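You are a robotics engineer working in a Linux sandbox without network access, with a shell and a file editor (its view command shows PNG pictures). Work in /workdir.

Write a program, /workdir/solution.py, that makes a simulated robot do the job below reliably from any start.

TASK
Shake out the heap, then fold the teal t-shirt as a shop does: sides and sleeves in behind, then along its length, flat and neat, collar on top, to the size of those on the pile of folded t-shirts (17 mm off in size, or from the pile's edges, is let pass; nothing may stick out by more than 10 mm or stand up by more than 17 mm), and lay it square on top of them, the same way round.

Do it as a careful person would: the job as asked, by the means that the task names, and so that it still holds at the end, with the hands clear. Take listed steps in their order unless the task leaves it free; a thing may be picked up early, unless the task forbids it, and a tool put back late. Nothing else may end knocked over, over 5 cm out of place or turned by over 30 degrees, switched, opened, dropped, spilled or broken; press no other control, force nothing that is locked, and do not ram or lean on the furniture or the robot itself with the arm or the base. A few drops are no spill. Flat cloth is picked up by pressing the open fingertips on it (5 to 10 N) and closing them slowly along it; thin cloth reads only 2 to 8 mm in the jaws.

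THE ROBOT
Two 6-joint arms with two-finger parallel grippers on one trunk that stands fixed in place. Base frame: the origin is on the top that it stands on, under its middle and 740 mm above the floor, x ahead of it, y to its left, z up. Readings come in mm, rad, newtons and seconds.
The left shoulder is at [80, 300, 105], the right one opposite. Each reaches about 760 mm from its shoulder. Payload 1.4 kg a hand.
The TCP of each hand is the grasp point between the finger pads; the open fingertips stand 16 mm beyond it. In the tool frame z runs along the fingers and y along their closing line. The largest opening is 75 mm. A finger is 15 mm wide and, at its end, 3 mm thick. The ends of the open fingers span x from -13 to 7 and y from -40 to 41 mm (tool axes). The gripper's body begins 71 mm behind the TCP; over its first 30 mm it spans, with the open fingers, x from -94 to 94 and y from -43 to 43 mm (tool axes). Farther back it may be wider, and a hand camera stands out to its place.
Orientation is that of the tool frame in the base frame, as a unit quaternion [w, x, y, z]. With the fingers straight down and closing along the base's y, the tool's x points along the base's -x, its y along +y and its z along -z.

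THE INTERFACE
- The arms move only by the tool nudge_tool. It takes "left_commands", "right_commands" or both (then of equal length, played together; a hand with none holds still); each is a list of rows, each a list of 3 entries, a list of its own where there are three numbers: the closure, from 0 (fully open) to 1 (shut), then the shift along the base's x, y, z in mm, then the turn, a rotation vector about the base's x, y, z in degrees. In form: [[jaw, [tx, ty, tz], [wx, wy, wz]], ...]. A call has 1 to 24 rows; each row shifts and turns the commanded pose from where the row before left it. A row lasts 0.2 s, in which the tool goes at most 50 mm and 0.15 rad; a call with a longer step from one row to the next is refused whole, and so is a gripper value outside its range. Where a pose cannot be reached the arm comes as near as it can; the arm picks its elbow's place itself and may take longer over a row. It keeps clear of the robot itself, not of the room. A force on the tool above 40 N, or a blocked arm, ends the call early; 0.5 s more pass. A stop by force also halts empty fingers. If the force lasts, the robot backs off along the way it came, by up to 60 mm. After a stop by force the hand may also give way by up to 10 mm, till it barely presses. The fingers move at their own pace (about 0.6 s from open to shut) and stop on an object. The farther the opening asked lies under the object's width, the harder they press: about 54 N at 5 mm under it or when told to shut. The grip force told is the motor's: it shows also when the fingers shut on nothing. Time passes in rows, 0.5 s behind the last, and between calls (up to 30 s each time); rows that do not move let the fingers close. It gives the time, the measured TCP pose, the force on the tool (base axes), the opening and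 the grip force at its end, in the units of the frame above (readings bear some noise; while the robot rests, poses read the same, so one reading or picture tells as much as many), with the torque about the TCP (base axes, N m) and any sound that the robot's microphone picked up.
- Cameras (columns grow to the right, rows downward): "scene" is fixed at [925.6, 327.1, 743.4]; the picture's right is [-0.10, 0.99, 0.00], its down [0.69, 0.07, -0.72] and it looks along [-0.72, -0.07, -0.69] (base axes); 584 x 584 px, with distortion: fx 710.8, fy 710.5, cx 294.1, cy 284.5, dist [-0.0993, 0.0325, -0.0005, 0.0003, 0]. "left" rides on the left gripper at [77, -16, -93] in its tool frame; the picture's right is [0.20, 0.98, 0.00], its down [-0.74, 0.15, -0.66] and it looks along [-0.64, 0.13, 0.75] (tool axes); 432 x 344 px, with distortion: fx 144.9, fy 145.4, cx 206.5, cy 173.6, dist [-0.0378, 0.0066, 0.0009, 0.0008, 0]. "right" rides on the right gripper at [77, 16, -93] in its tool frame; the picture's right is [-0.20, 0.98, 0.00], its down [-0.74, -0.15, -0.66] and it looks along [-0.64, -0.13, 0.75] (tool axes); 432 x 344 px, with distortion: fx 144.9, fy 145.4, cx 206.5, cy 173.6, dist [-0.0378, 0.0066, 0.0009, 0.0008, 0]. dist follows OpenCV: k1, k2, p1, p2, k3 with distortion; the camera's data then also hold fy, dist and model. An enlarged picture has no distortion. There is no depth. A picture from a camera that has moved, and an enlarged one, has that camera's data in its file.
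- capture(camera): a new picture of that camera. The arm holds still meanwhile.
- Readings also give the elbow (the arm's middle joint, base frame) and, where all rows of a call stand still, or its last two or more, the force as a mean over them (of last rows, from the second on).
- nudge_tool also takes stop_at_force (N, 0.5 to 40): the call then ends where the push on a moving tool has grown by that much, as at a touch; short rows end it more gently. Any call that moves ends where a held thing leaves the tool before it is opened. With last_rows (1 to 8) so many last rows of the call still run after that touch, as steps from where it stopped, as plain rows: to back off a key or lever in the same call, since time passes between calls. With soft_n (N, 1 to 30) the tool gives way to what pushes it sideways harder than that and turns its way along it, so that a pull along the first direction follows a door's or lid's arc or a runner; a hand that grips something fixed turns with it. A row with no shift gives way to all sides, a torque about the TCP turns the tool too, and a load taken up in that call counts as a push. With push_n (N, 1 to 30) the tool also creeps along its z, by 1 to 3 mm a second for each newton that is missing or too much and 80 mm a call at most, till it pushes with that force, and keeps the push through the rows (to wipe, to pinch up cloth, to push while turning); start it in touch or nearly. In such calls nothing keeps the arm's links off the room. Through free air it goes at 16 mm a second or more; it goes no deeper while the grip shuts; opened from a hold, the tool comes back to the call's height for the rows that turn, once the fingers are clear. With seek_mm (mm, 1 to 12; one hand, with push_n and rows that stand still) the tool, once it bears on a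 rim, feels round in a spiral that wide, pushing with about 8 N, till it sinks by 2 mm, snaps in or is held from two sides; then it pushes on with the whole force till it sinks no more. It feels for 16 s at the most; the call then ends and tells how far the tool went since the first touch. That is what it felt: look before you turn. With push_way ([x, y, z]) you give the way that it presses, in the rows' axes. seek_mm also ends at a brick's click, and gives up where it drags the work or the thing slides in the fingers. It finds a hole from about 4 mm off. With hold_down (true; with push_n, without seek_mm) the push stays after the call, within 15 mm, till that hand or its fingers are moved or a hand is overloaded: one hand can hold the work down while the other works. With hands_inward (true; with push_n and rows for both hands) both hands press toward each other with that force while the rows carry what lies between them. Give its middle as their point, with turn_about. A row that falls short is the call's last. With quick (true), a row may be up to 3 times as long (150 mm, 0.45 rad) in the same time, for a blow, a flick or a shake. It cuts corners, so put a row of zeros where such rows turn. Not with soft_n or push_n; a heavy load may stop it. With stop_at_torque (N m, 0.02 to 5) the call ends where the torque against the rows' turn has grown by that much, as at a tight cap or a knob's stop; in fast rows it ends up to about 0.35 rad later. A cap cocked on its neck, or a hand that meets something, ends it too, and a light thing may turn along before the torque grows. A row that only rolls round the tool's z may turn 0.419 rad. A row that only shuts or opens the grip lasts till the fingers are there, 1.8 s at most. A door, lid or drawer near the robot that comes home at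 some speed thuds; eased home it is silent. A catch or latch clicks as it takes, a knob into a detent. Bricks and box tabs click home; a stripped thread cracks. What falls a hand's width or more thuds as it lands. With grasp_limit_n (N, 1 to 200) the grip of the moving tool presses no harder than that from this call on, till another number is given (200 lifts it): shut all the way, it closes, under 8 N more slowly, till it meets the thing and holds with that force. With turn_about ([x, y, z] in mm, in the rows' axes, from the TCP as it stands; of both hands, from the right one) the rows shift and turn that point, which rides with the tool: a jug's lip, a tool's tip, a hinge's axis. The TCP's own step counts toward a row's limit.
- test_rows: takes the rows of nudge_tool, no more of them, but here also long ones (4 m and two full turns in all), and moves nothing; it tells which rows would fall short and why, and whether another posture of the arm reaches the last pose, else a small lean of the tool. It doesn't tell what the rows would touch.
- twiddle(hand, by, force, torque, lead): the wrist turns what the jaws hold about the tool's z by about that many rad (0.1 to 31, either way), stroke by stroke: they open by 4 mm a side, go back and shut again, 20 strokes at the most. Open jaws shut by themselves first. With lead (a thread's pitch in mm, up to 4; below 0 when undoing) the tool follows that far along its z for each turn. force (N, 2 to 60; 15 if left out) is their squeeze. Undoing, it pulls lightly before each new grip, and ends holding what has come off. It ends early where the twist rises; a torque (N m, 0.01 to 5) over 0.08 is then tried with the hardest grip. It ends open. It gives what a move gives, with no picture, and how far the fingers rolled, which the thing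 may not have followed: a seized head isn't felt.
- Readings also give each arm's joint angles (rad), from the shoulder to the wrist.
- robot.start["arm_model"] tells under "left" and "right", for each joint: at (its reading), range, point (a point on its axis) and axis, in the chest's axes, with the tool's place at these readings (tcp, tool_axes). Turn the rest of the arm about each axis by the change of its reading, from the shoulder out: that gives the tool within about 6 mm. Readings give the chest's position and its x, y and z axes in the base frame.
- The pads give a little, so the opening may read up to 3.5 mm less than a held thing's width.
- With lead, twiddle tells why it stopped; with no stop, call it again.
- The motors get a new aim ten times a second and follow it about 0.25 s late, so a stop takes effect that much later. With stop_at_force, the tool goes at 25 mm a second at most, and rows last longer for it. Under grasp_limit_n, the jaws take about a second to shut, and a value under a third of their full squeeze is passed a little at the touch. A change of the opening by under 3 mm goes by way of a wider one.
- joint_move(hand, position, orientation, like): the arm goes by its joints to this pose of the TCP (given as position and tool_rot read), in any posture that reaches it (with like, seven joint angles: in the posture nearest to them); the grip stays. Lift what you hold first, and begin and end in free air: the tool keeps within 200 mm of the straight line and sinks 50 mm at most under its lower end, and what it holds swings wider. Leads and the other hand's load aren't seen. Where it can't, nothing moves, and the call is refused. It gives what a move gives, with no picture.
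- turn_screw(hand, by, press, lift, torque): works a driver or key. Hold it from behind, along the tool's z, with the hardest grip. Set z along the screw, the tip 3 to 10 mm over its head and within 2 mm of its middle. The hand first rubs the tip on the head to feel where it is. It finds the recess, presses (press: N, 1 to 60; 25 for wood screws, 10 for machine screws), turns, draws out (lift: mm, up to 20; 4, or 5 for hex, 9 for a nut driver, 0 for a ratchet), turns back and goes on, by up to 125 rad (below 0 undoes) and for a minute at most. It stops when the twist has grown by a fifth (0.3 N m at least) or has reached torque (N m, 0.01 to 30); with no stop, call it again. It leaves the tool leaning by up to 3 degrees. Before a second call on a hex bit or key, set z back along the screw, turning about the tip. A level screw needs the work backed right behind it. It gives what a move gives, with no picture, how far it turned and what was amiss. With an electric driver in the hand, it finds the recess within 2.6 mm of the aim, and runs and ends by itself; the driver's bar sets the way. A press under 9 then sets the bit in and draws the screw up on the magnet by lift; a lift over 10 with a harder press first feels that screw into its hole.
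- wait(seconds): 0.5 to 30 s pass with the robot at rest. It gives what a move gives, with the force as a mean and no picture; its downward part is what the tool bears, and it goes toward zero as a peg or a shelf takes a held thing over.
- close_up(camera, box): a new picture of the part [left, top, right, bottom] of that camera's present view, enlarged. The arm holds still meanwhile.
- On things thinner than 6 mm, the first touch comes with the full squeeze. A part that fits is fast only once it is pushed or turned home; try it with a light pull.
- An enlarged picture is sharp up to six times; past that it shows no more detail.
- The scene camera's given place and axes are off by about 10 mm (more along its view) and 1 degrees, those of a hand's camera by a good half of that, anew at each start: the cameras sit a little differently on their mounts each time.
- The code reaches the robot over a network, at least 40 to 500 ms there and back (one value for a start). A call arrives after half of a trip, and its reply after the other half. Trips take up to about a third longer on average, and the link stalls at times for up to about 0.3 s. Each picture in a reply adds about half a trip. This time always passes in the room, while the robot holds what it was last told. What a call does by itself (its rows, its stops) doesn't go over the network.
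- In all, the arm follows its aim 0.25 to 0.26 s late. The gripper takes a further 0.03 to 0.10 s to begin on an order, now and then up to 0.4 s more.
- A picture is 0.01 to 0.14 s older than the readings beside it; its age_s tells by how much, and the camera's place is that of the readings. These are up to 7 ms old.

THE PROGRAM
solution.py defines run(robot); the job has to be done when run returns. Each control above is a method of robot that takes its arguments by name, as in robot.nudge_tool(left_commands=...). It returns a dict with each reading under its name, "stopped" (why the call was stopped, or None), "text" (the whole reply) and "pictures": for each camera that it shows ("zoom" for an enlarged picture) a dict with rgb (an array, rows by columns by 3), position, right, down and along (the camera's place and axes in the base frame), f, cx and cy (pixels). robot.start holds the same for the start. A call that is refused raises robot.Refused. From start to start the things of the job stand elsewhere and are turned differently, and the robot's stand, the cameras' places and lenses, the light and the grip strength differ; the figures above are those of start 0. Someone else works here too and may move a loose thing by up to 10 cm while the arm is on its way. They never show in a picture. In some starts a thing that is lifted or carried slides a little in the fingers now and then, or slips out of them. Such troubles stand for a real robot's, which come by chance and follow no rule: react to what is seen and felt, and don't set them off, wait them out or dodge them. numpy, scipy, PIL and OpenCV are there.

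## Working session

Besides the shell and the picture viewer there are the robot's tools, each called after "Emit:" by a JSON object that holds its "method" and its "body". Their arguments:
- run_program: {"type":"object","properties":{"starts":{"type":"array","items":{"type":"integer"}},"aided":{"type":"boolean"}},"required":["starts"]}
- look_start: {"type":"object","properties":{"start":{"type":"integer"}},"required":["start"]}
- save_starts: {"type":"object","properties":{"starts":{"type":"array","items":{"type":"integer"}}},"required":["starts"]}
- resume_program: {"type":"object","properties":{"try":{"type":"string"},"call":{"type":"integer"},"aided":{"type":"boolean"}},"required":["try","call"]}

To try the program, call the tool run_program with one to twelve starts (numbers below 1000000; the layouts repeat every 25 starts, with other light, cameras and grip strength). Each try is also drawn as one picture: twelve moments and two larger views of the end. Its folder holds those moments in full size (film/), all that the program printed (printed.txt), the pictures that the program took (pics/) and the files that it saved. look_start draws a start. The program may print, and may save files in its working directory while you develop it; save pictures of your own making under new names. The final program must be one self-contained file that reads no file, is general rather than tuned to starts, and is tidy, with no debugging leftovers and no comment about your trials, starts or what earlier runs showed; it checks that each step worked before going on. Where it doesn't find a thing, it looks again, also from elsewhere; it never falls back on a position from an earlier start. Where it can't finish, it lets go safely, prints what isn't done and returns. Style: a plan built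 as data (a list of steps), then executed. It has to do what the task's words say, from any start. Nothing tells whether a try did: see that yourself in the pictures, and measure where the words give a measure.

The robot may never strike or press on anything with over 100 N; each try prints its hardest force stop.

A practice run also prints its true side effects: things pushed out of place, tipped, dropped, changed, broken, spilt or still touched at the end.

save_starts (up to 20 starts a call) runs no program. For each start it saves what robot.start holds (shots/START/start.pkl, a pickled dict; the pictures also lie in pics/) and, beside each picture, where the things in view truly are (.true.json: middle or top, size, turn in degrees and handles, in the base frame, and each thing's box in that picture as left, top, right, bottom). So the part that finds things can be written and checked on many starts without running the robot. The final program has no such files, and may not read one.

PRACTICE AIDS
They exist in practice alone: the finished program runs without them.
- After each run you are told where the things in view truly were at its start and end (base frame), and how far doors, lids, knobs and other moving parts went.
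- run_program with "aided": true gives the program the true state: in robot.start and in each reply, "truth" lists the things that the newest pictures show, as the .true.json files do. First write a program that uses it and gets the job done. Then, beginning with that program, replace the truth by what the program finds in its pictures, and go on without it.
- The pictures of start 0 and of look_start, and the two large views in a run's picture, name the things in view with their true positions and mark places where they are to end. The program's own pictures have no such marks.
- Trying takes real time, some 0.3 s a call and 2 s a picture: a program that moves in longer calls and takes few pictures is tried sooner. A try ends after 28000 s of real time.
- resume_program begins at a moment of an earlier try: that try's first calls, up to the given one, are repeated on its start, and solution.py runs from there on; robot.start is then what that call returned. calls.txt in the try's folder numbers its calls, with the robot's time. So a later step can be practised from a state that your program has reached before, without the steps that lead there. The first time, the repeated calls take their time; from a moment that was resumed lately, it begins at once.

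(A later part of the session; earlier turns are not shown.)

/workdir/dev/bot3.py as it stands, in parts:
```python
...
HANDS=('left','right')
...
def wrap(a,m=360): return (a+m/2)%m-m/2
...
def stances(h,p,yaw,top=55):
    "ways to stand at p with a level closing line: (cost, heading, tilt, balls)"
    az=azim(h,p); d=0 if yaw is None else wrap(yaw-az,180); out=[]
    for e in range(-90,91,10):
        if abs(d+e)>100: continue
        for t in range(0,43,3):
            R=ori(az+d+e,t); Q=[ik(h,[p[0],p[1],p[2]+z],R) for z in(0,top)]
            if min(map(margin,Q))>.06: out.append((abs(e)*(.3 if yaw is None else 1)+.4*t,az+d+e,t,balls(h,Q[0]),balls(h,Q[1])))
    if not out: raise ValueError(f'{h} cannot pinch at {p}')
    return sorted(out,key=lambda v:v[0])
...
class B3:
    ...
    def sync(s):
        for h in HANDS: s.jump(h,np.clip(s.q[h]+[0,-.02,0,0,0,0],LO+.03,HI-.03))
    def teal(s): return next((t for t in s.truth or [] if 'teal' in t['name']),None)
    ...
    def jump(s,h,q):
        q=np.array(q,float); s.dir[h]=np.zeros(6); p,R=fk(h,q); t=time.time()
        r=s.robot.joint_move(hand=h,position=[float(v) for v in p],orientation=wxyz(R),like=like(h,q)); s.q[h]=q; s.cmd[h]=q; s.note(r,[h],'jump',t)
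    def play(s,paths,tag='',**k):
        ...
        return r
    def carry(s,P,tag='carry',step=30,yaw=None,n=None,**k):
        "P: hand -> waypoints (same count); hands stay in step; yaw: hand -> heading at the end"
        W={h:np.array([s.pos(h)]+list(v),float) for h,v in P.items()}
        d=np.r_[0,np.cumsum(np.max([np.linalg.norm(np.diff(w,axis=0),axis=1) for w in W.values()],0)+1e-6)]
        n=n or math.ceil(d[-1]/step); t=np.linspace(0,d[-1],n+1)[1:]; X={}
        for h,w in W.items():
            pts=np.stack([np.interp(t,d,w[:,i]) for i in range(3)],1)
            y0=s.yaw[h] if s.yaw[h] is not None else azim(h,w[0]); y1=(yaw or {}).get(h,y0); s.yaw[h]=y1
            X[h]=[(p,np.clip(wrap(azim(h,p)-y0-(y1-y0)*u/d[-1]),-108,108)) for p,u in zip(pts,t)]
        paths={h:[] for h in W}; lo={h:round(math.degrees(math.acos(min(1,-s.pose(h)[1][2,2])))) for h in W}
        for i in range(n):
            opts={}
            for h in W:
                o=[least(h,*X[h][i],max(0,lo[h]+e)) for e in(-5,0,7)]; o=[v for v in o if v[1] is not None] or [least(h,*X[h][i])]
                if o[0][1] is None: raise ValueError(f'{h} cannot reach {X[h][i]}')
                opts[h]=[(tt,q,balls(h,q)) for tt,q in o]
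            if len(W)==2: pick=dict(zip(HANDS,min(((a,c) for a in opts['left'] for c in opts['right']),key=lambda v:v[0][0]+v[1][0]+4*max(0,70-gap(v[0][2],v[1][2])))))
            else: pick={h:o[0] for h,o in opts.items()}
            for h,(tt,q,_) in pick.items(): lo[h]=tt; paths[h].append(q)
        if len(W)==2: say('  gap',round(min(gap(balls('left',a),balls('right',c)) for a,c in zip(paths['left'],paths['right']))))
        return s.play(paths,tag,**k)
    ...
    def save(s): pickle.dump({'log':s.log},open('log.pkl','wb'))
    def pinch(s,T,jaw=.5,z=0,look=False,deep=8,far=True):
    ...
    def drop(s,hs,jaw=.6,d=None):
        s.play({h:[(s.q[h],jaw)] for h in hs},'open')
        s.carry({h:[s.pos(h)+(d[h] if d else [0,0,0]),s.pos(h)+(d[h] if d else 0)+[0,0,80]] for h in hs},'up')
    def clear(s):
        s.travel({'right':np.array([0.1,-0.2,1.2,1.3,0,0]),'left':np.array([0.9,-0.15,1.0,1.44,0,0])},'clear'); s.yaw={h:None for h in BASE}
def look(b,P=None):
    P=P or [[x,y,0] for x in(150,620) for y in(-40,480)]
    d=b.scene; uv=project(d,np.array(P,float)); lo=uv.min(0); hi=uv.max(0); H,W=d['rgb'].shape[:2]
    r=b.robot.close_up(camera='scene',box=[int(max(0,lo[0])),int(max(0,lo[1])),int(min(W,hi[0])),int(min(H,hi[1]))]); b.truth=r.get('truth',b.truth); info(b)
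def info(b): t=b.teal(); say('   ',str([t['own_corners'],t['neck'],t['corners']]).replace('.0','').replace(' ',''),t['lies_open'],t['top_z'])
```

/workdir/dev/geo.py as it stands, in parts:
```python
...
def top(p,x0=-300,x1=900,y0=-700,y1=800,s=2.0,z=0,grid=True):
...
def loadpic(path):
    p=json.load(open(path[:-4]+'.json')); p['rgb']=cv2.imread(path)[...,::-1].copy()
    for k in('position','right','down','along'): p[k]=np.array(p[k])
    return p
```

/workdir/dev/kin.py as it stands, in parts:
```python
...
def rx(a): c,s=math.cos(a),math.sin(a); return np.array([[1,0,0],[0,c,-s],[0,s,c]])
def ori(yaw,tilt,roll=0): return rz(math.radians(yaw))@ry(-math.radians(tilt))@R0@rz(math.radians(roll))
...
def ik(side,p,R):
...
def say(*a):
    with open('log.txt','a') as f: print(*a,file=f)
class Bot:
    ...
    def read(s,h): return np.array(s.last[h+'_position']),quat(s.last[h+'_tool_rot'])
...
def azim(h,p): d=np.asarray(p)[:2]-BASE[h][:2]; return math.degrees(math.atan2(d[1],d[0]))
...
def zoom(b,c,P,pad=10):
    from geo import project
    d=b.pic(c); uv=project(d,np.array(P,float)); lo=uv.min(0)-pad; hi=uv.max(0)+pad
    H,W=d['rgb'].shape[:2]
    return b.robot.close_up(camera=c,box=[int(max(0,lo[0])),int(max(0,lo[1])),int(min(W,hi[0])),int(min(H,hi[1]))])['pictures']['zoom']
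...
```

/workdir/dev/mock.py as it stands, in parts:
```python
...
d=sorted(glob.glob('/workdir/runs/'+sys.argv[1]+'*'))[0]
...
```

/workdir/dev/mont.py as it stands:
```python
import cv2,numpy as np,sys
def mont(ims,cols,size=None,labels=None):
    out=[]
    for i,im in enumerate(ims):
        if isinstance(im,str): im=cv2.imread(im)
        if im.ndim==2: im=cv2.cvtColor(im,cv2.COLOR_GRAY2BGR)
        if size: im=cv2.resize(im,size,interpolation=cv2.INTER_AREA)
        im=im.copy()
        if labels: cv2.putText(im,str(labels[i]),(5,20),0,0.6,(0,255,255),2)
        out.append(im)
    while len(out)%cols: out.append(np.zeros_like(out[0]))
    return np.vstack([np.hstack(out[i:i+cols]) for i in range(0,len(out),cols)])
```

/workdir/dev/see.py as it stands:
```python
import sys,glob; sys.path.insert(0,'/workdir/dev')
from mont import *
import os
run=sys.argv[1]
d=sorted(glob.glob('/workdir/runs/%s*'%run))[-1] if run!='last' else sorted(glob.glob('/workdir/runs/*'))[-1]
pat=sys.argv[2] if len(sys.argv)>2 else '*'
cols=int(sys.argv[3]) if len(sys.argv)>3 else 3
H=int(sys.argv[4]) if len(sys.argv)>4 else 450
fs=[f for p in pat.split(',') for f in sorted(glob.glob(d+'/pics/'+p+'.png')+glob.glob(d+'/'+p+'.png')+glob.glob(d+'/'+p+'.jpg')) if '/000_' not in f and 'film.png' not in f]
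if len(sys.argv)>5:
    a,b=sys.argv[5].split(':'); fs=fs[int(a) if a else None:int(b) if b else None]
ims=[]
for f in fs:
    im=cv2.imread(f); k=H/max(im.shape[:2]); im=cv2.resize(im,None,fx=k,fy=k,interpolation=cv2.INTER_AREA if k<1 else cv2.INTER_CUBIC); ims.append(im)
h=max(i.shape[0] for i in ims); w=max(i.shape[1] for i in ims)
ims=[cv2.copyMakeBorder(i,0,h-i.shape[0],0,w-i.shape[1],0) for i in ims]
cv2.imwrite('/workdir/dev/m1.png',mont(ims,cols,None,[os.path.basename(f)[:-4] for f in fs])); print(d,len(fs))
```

View /workdir/dev/m1.png

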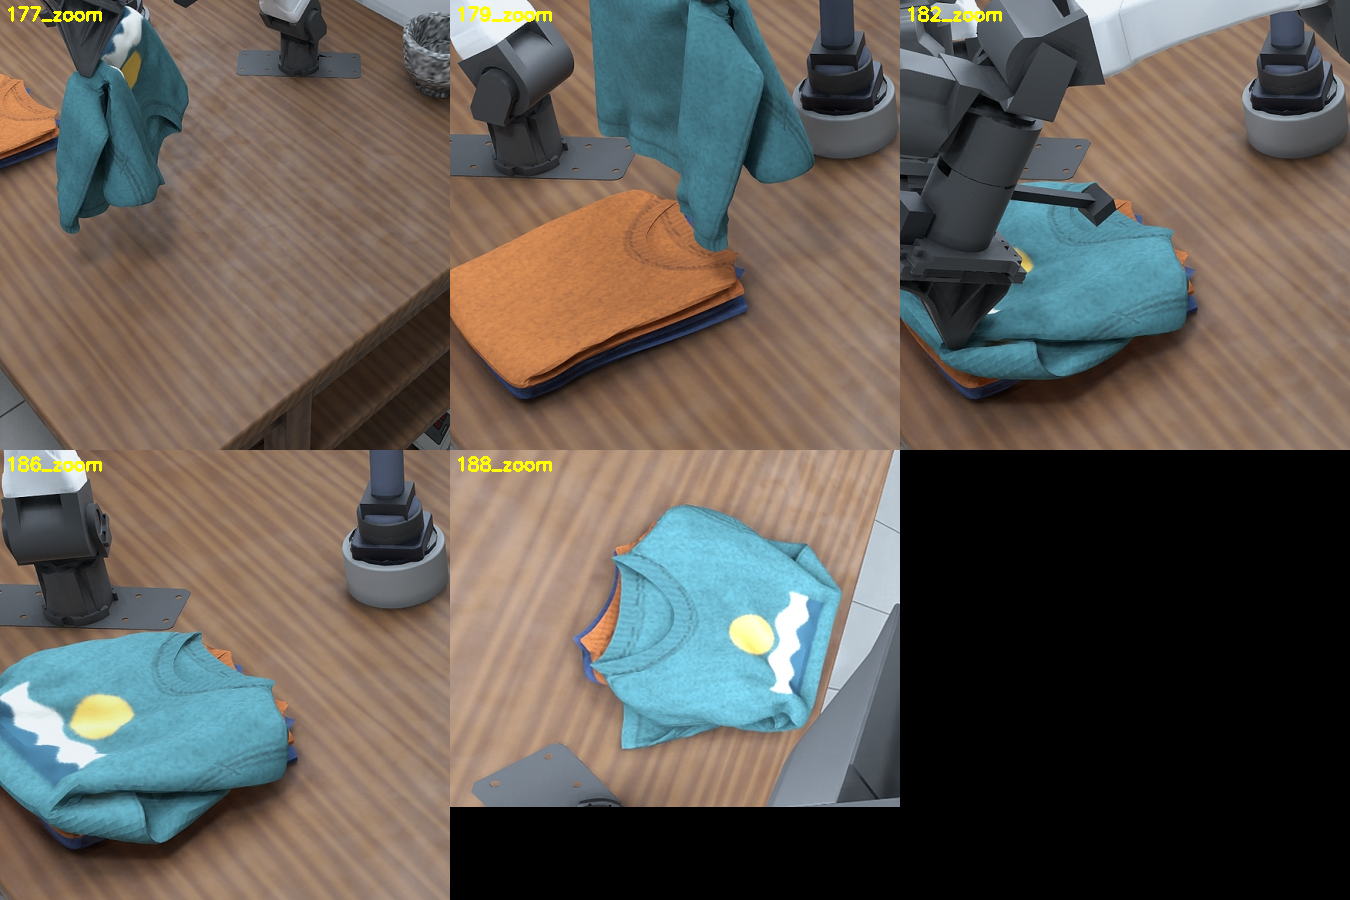

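```bash
cd /workdir; cat > solution.py <<'EOF'
import sys,os; sys.path.insert(0,'/workdir/dev')
from bot3 import *
def trial(b,xy,yaw,jaw,deep,side=0,anchor=0,slow=1):
    h='left'; R=ori(yaw,0)@rx(math.radians(side)); y=R[:,1].copy(); y[2]=0
    at=lambda z,s=0:ik(h,np.r_[xy,z]+y*s,R)
    e=abs(math.sin(math.radians(side)))*(37.5*(1-jaw)+3)
    say('TRIAL',xy,yaw,jaw,deep,side,anchor,slow)
    b.play({h:[(at(75),jaw)]},'over')
    b.play({h:[at(z+e) for z in np.r_[45,32,np.linspace(25,deep,2+int((25-deep)/6))]]},'down')
    if side or anchor or slow>1: b.play({h:[(at(deep+e*(1-t),anchor*t),jaw+(1-jaw)*t) for t in np.arange(1,slow+1)/slow]},'close')
    else: b.play({h:[(b.q[h],1)]},'close')
    b.play({h:[at(z,anchor) for z in(30,50,65)]},'lift'); info(b)
    look(b,[[xy[0]+i,xy[1]+j,z] for i in(-70,70) for j in(-90,90) for z in(0,90)])
    b.play({h:[at(40),at(24),(at(24),.5),(at(24),.5),(at(24),.5),at(50),at(75)]},'up')
def run(robot):
    b=B3(robot); b.scene=pickle.load(open('/workdir/shots/8/start.pkl','rb'))['pictures']['scene']; b.sync()
    b.jump('left',ik('left',[360,190,100],ori(0,0)))
    trial(b,[362,190],0,.5,-8)
    trial(b,[345,25],-90,.5,8)
    trial(b,[492,170],-90,.5,-5)
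    trial(b,[355,350],0,.5,-8)
    trial(b,[492,310],-90,.4,6,side=15,slow=4)
    trial(b,[338,110],-90,.4,6,side=-15,slow=4)
    b.save()
EOF
python dev/mock.py 023 40 2>&1| grep -E "stance|gap|ok|Err"; python -c "
import sys; sys.path.insert(0,'dev')
from kin import *
print((ori(-90,0)@rx(math.radians(15)))[:,1])"
```

```text
    runpy.run_path('/workdir/solution.py')['run'](Mock(last)); print('mock ok'); os.system('cut -c1-60 log.txt | tail -n '+(sys.argv[2] if len(sys.argv)>2 else '1'))
TypeError: unsupported operand type(s) for -: 'NoneType' and 'float'
[ 9.65925826e-01  5.91458986e-17 -2.58819045e-01]
```

```bash
cd /workdir; sed -i 's/\[492,170\]/[490,235]/; s/\[492,310\]/[490,330]/; s/at(75)/at(68)/g' solution.py; python dev/mock.py 023 40 2>&1| grep -E "stance|gap|ok|Err"
```

```text
mock ok
```

Emit:
{"method": "resume_program", "body": {"try": "023_start8", "call": 126, "aided": true}}

```text
start 8: the program ran to its end; ended at 325 s after 39 calls; force stops 0; side effects: none; picture: runs/026_start8/film.png
truly, at the start (base frame, mm): teal t-shirt middle [490.0, 146.0, 32.0], its own corners (two of the hem, then the upper outer ends) [[430.0, 198.0, 1.0], [488.0, 154.0, 1.0], [455.0, 42.0, 1.0], [505.0, 239.0, 1.0]], the middle of its top edge [533.0, 71.0, 5.0], 20% lying open; folded orange t-shirt middle [278.0, -161.0, 31.0], turned 44.0 degrees; folded blue t-shirt middle [270.0, -155.0, 10.0], turned 42.0 degrees; lid middle [212.0, 622.0, 126.0], turned 45.0 degrees; pickle crock middle [212.0, 622.0, 61.0], turned 45.0 degrees; stone mortar middle [99.0, 523.0, 45.0], turned 45.0 degrees
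truly, at the end (base frame, mm): teal t-shirt middle [411.0, 229.0, 9.0], its own corners (two of the hem, then the upper outer ends) [[347.0, 15.0, 2.0], [492.0, 33.0, 2.0], [388.0, 349.0, 1.0], [433.0, 335.0, 5.0]], the middle of its top edge [390.0, 412.0, 2.0], 50% lying open; folded orange t-shirt middle [278.0, -161.0, 31.0], turned 44.0 degrees; folded blue t-shirt middle [270.0, -155.0, 10.0], turned 42.0 degrees
```

```bash
cd /workdir; grep -E "^(TRIAL|down|close|lift)" runs/026_start8/log.txt; python dev/see.py last '*zoom' 3 450 -6:
```

```text
TRIAL [362, 190] 0 0.5 -8 0 0 1
down t=260.1 r11 | l 362,189,19 e 0,-1,27 F 0,1,19 op 37.7  
close t=266.0 r45 | l 362,189,18 e 0,-1,26 F 0,0,19 op 3.6  
lift t=267.6 r14 | l 367,190,62 e 5,0,-3 F 0,0,-2 op 3.3  
TRIAL [345, 25] -90 0.5 8 0 0 1
down t=275.4 r7 | l 344,23,23 e -1,-2,15 F 0,-1,10 op 37.3  
close t=277.1 r12 | l 347,24,22 e 2,-1,14 F 0,-2,11 op 3.3  
lift t=278.6 r10 | l 347,22,64 e 2,-3,-2 F -1,0,-1 op 2.4  
TRIAL [490, 235] -90 0.5 -5 0 0 1
down t=286.0 r12 | l 491,235,18 e 1,0,23 F 1,-3,14 op 37.8  
close t=287.1 r11 | l 491,236,18 e 1,1,23 F -1,0,12 op 3.5  
lift t=288.5 r10 | l 492,234,64 e 2,-1,-1 F -1,0,0 op 3.4  
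TRIAL [355, 350] 0 0.5 -8 0 0 1
down t=296.7 r12 | l 354,350,18 e 0,0,26 F -1,0,21 op 37.5  
close t=298.9 r17 | l 355,346,18 e 0,-4,26 F 1,0,21 op 4.8  
lift t=300.4 r12 | l 357,352,61 e 2,2,-4 F -1,-1,-2 op 4.7  
TRIAL [490, 330] -90 0.4 6 15 0 4
down t=308.2 r9 | l 520,328,19 e 30,-2,6 F 6,0,6 op 44.8  
close t=309.8 r6 | l 519,328,16 e 29,-2,10 F 5,-1,6 op 0.0  
lift t=311.1 r2 | l 560,327,64 e 70,-3,0 F -4,0,0 op 0.0  
TRIAL [338, 110] -90 0.4 6 -15 0 4
down t=318.6 r8 | l 340,108,25 e 2,-2,12 F -2,0,11 op 45.0  
close t=320.7 r14 | l 343,106,19 e 5,-4,13 F -3,0,10 op 2.4  
lift t=322.1 r9 | l 342,107,62 e 4,-3,-3 F 0,0,-3 op 2.5  
/workdir/runs/026_start8 6
```

View /workdir/dev/m1.png

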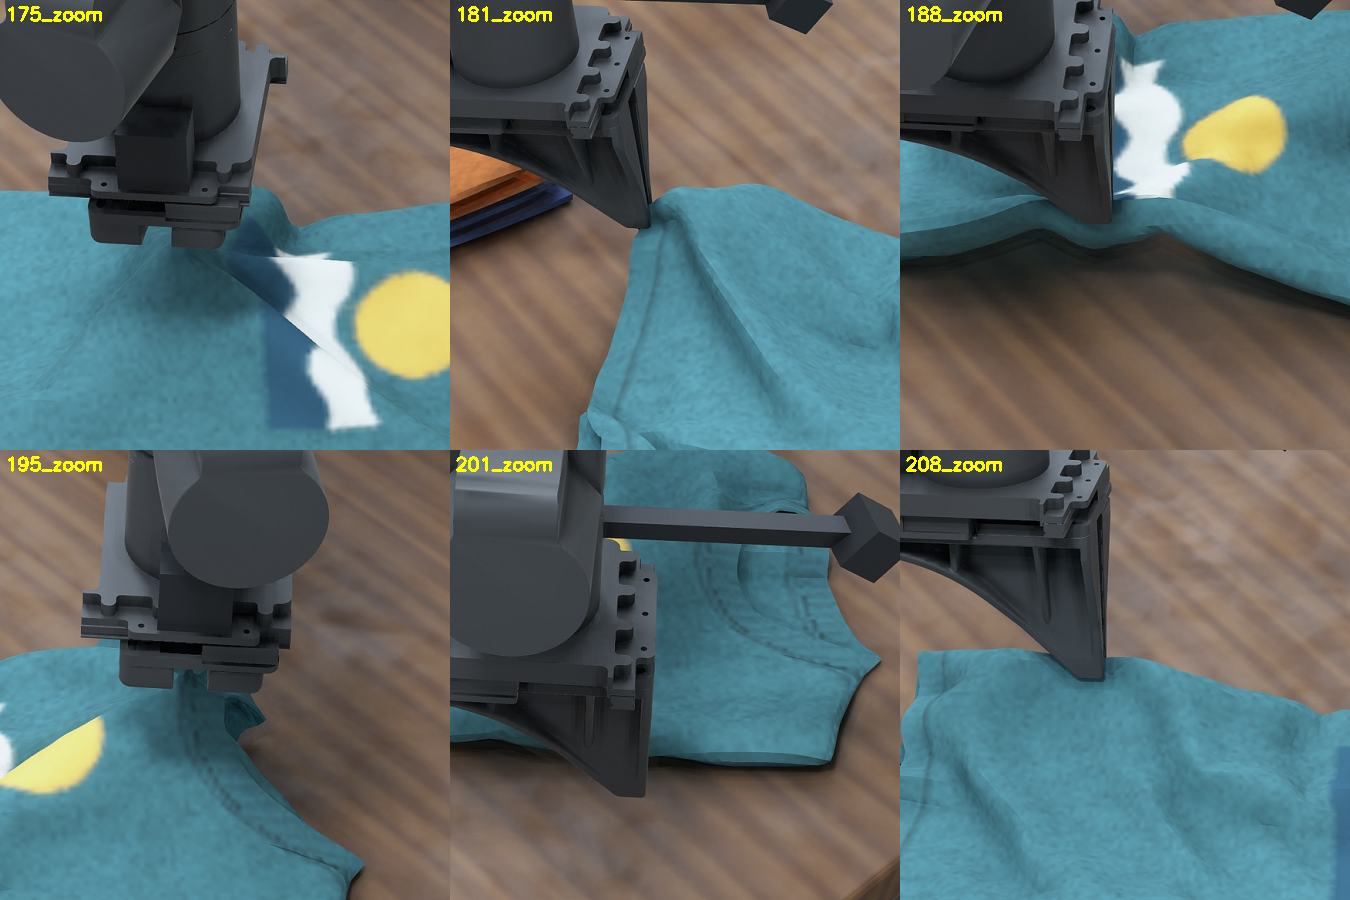

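```bash
cd /workdir; cat > solution.py <<'EOF'
import sys,os; sys.path.insert(0,'/workdir/dev')
from bot3 import *
Z=np.array([0,0,1.])
def run(robot):
    b=B3(robot); b.scene=pickle.load(open('/workdir/shots/8/start.pkl','rb'))['pictures']['scene']; b.sync()
    P={'left':np.array([541,68.]),'right':np.array([281,30.])}
    if not b.pinch({'left':(P['left'],-45),'right':(P['right'],45)},jaw=.55): return
    a=math.radians(-28); d=np.array([math.cos(a),math.sin(a),0]); w=np.array([-d[1],d[0],0]); S={'left':1,'right':-1}
    c=np.array([240,280,0.]); at=lambda h,s,z,k=147:c+w*S[h]*k+d*s+Z*z
    b.carry({h:[np.r_[P[h],150]+[0,60,0],at(h,230,330,140),at(h,300,480)] for h in P},'lift',yaw={'left':-10,'right':30}); look(b)
    b.carry({h:[at(h,415,450),at(h,400,390),at(h,50,60),at(h,5,24)] for h in P},'lay',step=30)
    b.drop(HANDS,jaw=.5); b.clear(); look(b,[[x,y,0] for x in(130,660) for y in(-110,460)]); b.save()
EOF
python dev/mock.py 020 40 2>&1| grep -E "stance|gap|ok|Err"
```

```text
  gap 70
  stance {'left': array([-45.,  33.]), 'right': array([45., 
  gap 64
  gap 71
  gap 73
  gap 77
  gap 83
mock ok
```

Emit:
{"method": "resume_program", "body": {"try": "020_start8", "call": 101, "aided": true}}

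```text
start 8: the program ran to its end; ended at 235 s after 13 calls; force stops 0; side effects: none; picture: runs/027_start8/film.png
truly, at the start (base frame, mm): teal t-shirt middle [490.0, 146.0, 32.0], its own corners (two of the hem, then the upper outer ends) [[430.0, 198.0, 1.0], [488.0, 154.0, 1.0], [455.0, 42.0, 1.0], [505.0, 239.0, 1.0]], the middle of its top edge [533.0, 71.0, 5.0], 20% lying open; folded orange t-shirt middle [278.0, -161.0, 31.0], turned 44.0 degrees; folded blue t-shirt middle [270.0, -155.0, 10.0], turned 42.0 degrees; lid middle [212.0, 622.0, 126.0], turned 45.0 degrees; pickle crock middle [212.0, 622.0, 61.0], turned 45.0 degrees; stone mortar middle [99.0, 523.0, 45.0], turned 45.0 degrees
truly, at the end (base frame, mm): teal t-shirt middle [438.0, 180.0, 6.0], its own corners (two of the hem, then the upper outer ends) [[169.0, 134.0, 8.0], [290.0, 381.0, 8.0], [633.0, 277.0, 21.0], [447.0, 30.0, 1.0]], the middle of its top edge [613.0, 83.0, 8.0], 83% lying open; lid middle [212.0, 622.0, 126.0], turned 45.0 degrees; folded orange t-shirt middle [278.0, -161.0, 31.0], turned 44.0 degrees; pickle crock middle [212.0, 622.0, 61.0], turned 45.0 degrees; folded blue t-shirt middle [270.0, -155.0, 10.0], turned 42.0 degrees; stone mortar middle [99.0, 523.0, 45.0], turned 45.0 degrees
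```

```bash
cd /workdir; grep -v -E "^(  gap|jump|hover|clear|up|open|\{)" runs/027_start8/log.txt; tail -1 runs/027_start8/calls.txt; python dev/see.py last '*zoom' 2 520 -2:
```

```text
  stance {'left': array([-45.,  33.]), 'right': array([45., 12.])}
over t=211.1 r6 | l 538,66,90 e -3,-2,5 F 0,-1,1 op 30.0 | r 279,33,85 e -2,3,0 F 0,-1,0 op 29.9  
down t=214.7 r6 | l 543,68,20 e 2,0,7 F 0,0,2 op 33.9 | r 283,31,23 e 2,1,10 F 0,1,8 op 34.1  
close t=216.5 r10 | l 544,67,19 e 3,-1,7 F 0,0,2 op 1.1 | r 284,34,22 e 3,4,9 F -1,0,6 op 2.7  
lift t=221.2 r28 | l 575,264,460 e 2,-5,-20 F 2,-1,3 op 1.1 | r 434,12,466 e -2,3,-14 F 2,2,3 op 2.7  
    [[[449,25,435],[595,236,466],[614,246,106],[429,-33,148]],[525,94,53],[[426,-45,164],[625,245,116],[581,278,102],[386,6,137]]] 0.15 477.0
lay t=227.2 r33 | l 311,402,26 e -3,-5,2 F 1,0,0 op 1.1 | r 177,152,31 e 2,4,7 F -2,-4,1 op 2.7  
    [[[169,134,8],[290,381,8],[633,277,21],[447,30,1]],[613,83,8],[[545,6,1],[641,298,15],[295,402,7],[169,134,8]]] 0.83 27.0
114 234.4 s close_up
/workdir/runs/027_start8 2
```

View /workdir/dev/m1.png

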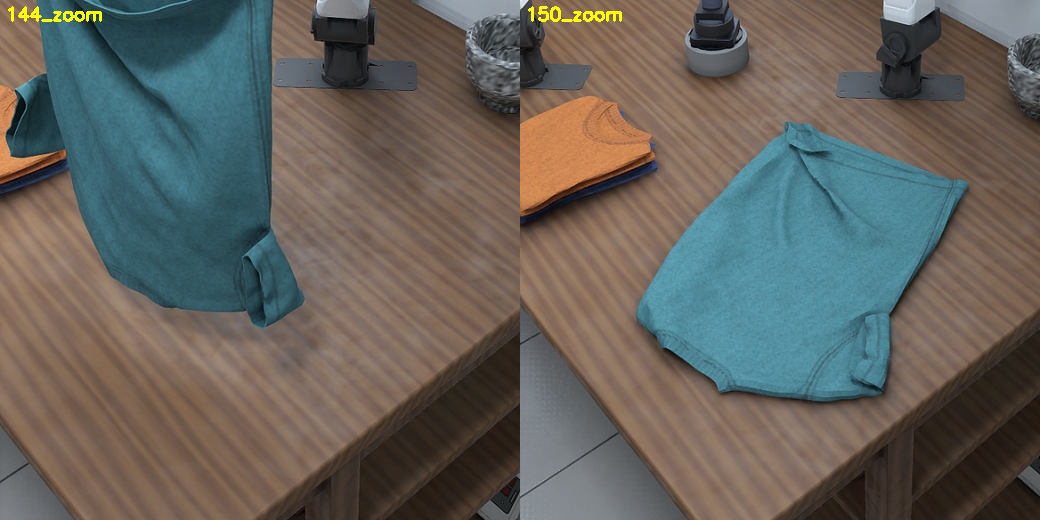

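```bash
cd /workdir; cat > dev/rect.py <<'EOF'
# rectified scene zooms of a run (start 8 camera, corrected), with grid
import sys,glob,re,ast; sys.path.insert(0,'/workdir/dev')
from geo import *; from mont import mont
d=sorted(glob.glob('/workdir/runs/%s*'%sys.argv[1]))[-1]; n=int(sys.argv[2]); x0,x1,y0,y1=map(int,sys.argv[3].split(',')); s=float(sys.argv[4]); cols=int(sys.argv[5]) if len(sys.argv)>5 else n
z=float(sys.argv[6]) if len(sys.argv)>6 else 5
fs=sorted(glob.glob(d+'/pics/*zoom.png'))[-n:]; T=[ast.literal_eval(l.split()[0]) for l in open(d+'/log.txt') if l.startswith('    [[[')][-n:]
ims=[]
for f,t in zip(fs,T):
    p=loadpic(f); p['position']=p['position']+OFF if (OFF:=np.array([-13.,-4,0])) is not None else 0
    im=top(p,x0,x1,y0,y1,s,z)
    for q in t[0]+[t[1]]: cv2.circle(im,(int((y1-q[1])/s),int((x1-q[0])/s)),3,(0,0,255),-1)
    ims.append(im)
cv2.imwrite('/workdir/dev/m1.png',mont(ims,cols))
EOF
python dev/rect.py 027 1 100,700,-100,480 0.9
```

```text
(no output)
```

View /workdir/dev/m1.png

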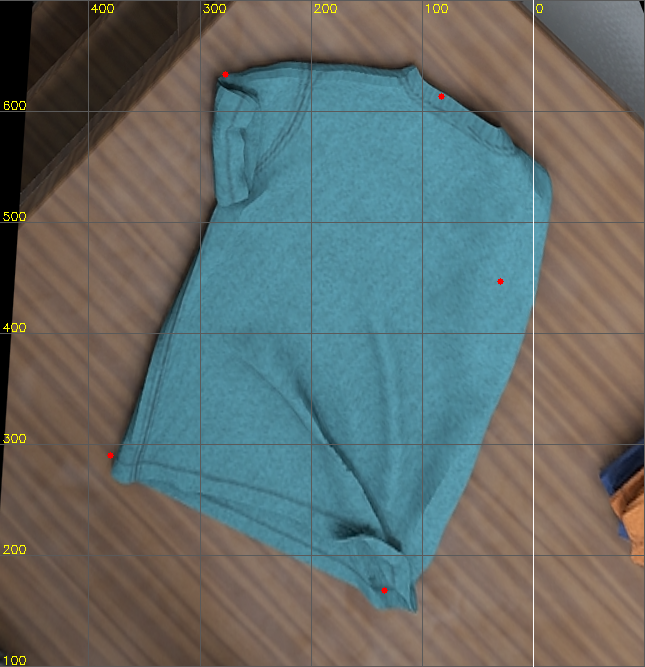

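```bash
cd /workdir; python - <<'EOF'
s=open('dev/bot3.py').read()
a=s.index("        for h,w in W.items():\n            pts=np.stack"); b=s.index("        paths={h:[] for h in W}; lo=")
s=s[:a]+'''        pts={h:np.stack([np.interp(np.r_[0,t],d,w[:,i]) for i in range(3)],1) for h,w in W.items()}
        turn=np.zeros(n+1)
        if len(W)==2 and follow: e=pts['left']-pts['right']; turn=np.degrees(np.unwrap(np.arctan2(e[:,1],e[:,0]))); turn-=turn[0]
        for h,w in W.items():
            y0=s.yaw[h] if s.yaw[h] is not None else azim(h,w[0]); Y=y0+turn+(np.r_[0,t]/d[-1]*(yaw[h]-y0) if yaw else 0); s.yaw[h]=Y[-1]
            r0=wrap(azim(h,w[0])-y0); A=np.degrees(np.unwrap([math.radians(azim(h,p)) for p in pts[h]]))
            X[h]=[(p,np.clip(r0+(a-A[0])-(y-y0),-108,108)) for p,a,y in zip(pts[h],A,Y)][1:]
            say('  roll',h,round(r0),round(r0+A[-1]-A[0]-Y[-1]+y0))
'''+s[b:]
s=s.replace("step=30,yaw=None,n=None,**k)","step=30,yaw=None,n=None,follow=True,**k)")
s=s.replace('''    az=azim(h,p); d=0 if yaw is None else wrap(yaw-az,180); out=[]''','''    az=azim(h,p); d=0 if yaw is None else wrap(yaw-az); out=[]''')
open('dev/bot3.py','w').write(s)
EOF
cat > solution.py <<'EOF'
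import sys,os; sys.path.insert(0,'/workdir/dev')
from bot3 import *
Z=np.array([0,0,1.]); BOX=[[x,y,0] for x in(130,660) for y in(-110,480)]
def frame(deg): a=math.radians(deg); d=np.array([math.cos(a),math.sin(a),0]); return d,np.array([-d[1],d[0],0])
def run(robot):
    b=B3(robot); b.scene=pickle.load(open('/workdir/shots/8/start.pkl','rb'))['pictures']['scene']; b.sync()
    P={'left':np.array([229,66.]),'right':np.array([570,92.])}
    if not b.pinch({'left':(P['left'],0),'right':(P['right'],30)},jaw=.55): return
    d,w=frame(-75); S={'left':-1,'right':1}; c=np.array([390,215,0.]); at=lambda h,s,z,k=183:c+d*S[h]*k+w*s+Z*z
    b.carry({h:[np.r_[P[h],180]+[0,-20,0],at(h,60,400,175),at(h,170,400)] for h in P},'lift')
    b.carry({h:[at(h,200,340),at(h,-90,70),at(h,-145,24)] for h in P},'lay',step=30)
    b.drop(HANDS,jaw=.5); b.clear(); look(b,BOX)
    t=b.teal(); C=np.array(t['own_corners'],float); N=np.array(t['neck'],float); H=C[:2].mean(0); d,w=frame(math.degrees(math.atan2(*(N-H)[1::-1])))
    far=C[np.argmax(C[:2]@w)]
    P={'left':(far-w*(152+90)+d*13)[:2],'right':(N-w*90-d*16)[:2]}; say(P); a=math.degrees(math.atan2(d[1],d[0]))
    if not b.pinch({'left':(P['left'],a+180),'right':(P['right'],a+180)},jaw=.55): return
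    k=np.linalg.norm(P['left']-P['right'])/2+6; d,w=frame(-70); c=np.array([405,215,0.]); at=lambda h,s,z:c+d*S[h]*k+w*s+Z*z
    b.carry({h:[at(h,-60,200),at(h,-110,370)] for h in P},'lift'); look(b,BOX)
    b.carry({h:[at(h,-175,345),at(h,-175,300),at(h,50,70),at(h,88,26)] for h in P},'lay',step=22)
    b.drop(HANDS,jaw=.5); b.clear(); look(b,BOX); b.save()
EOF
python dev/mock.py 013 60 2>&1| grep -E "stance|gap|ok|Err|roll" | head -12
```

```text
    runpy.run_path('/workdir/solution.py')['run'](Mock(last)); print('mock ok'); os.system('cut -c1-60 log.txt | tail -n '+(sys.argv[2] if len(sys.argv)>2 else '1'))
    C=choose(T,z+deep); R={h:ori(*C[h]) for h in T}; at=lambda h,zz:ik(h,[*T[h][0][:2],z+zz],R[h]); say('  stance',{h:np.round(v) for h,v in C.items()})
    S={h:stances(h,[q[0],q[1],z],yaw) for h,(q,yaw) in T.items()}
  File "/workdir/dev/bot3.py", line 37, in stances
    if not out: raise ValueError(f'{h} cannot pinch at {p}')
ValueError: right cannot pinch at [np.float64(570.0), np.float64(92.0), 8]
```

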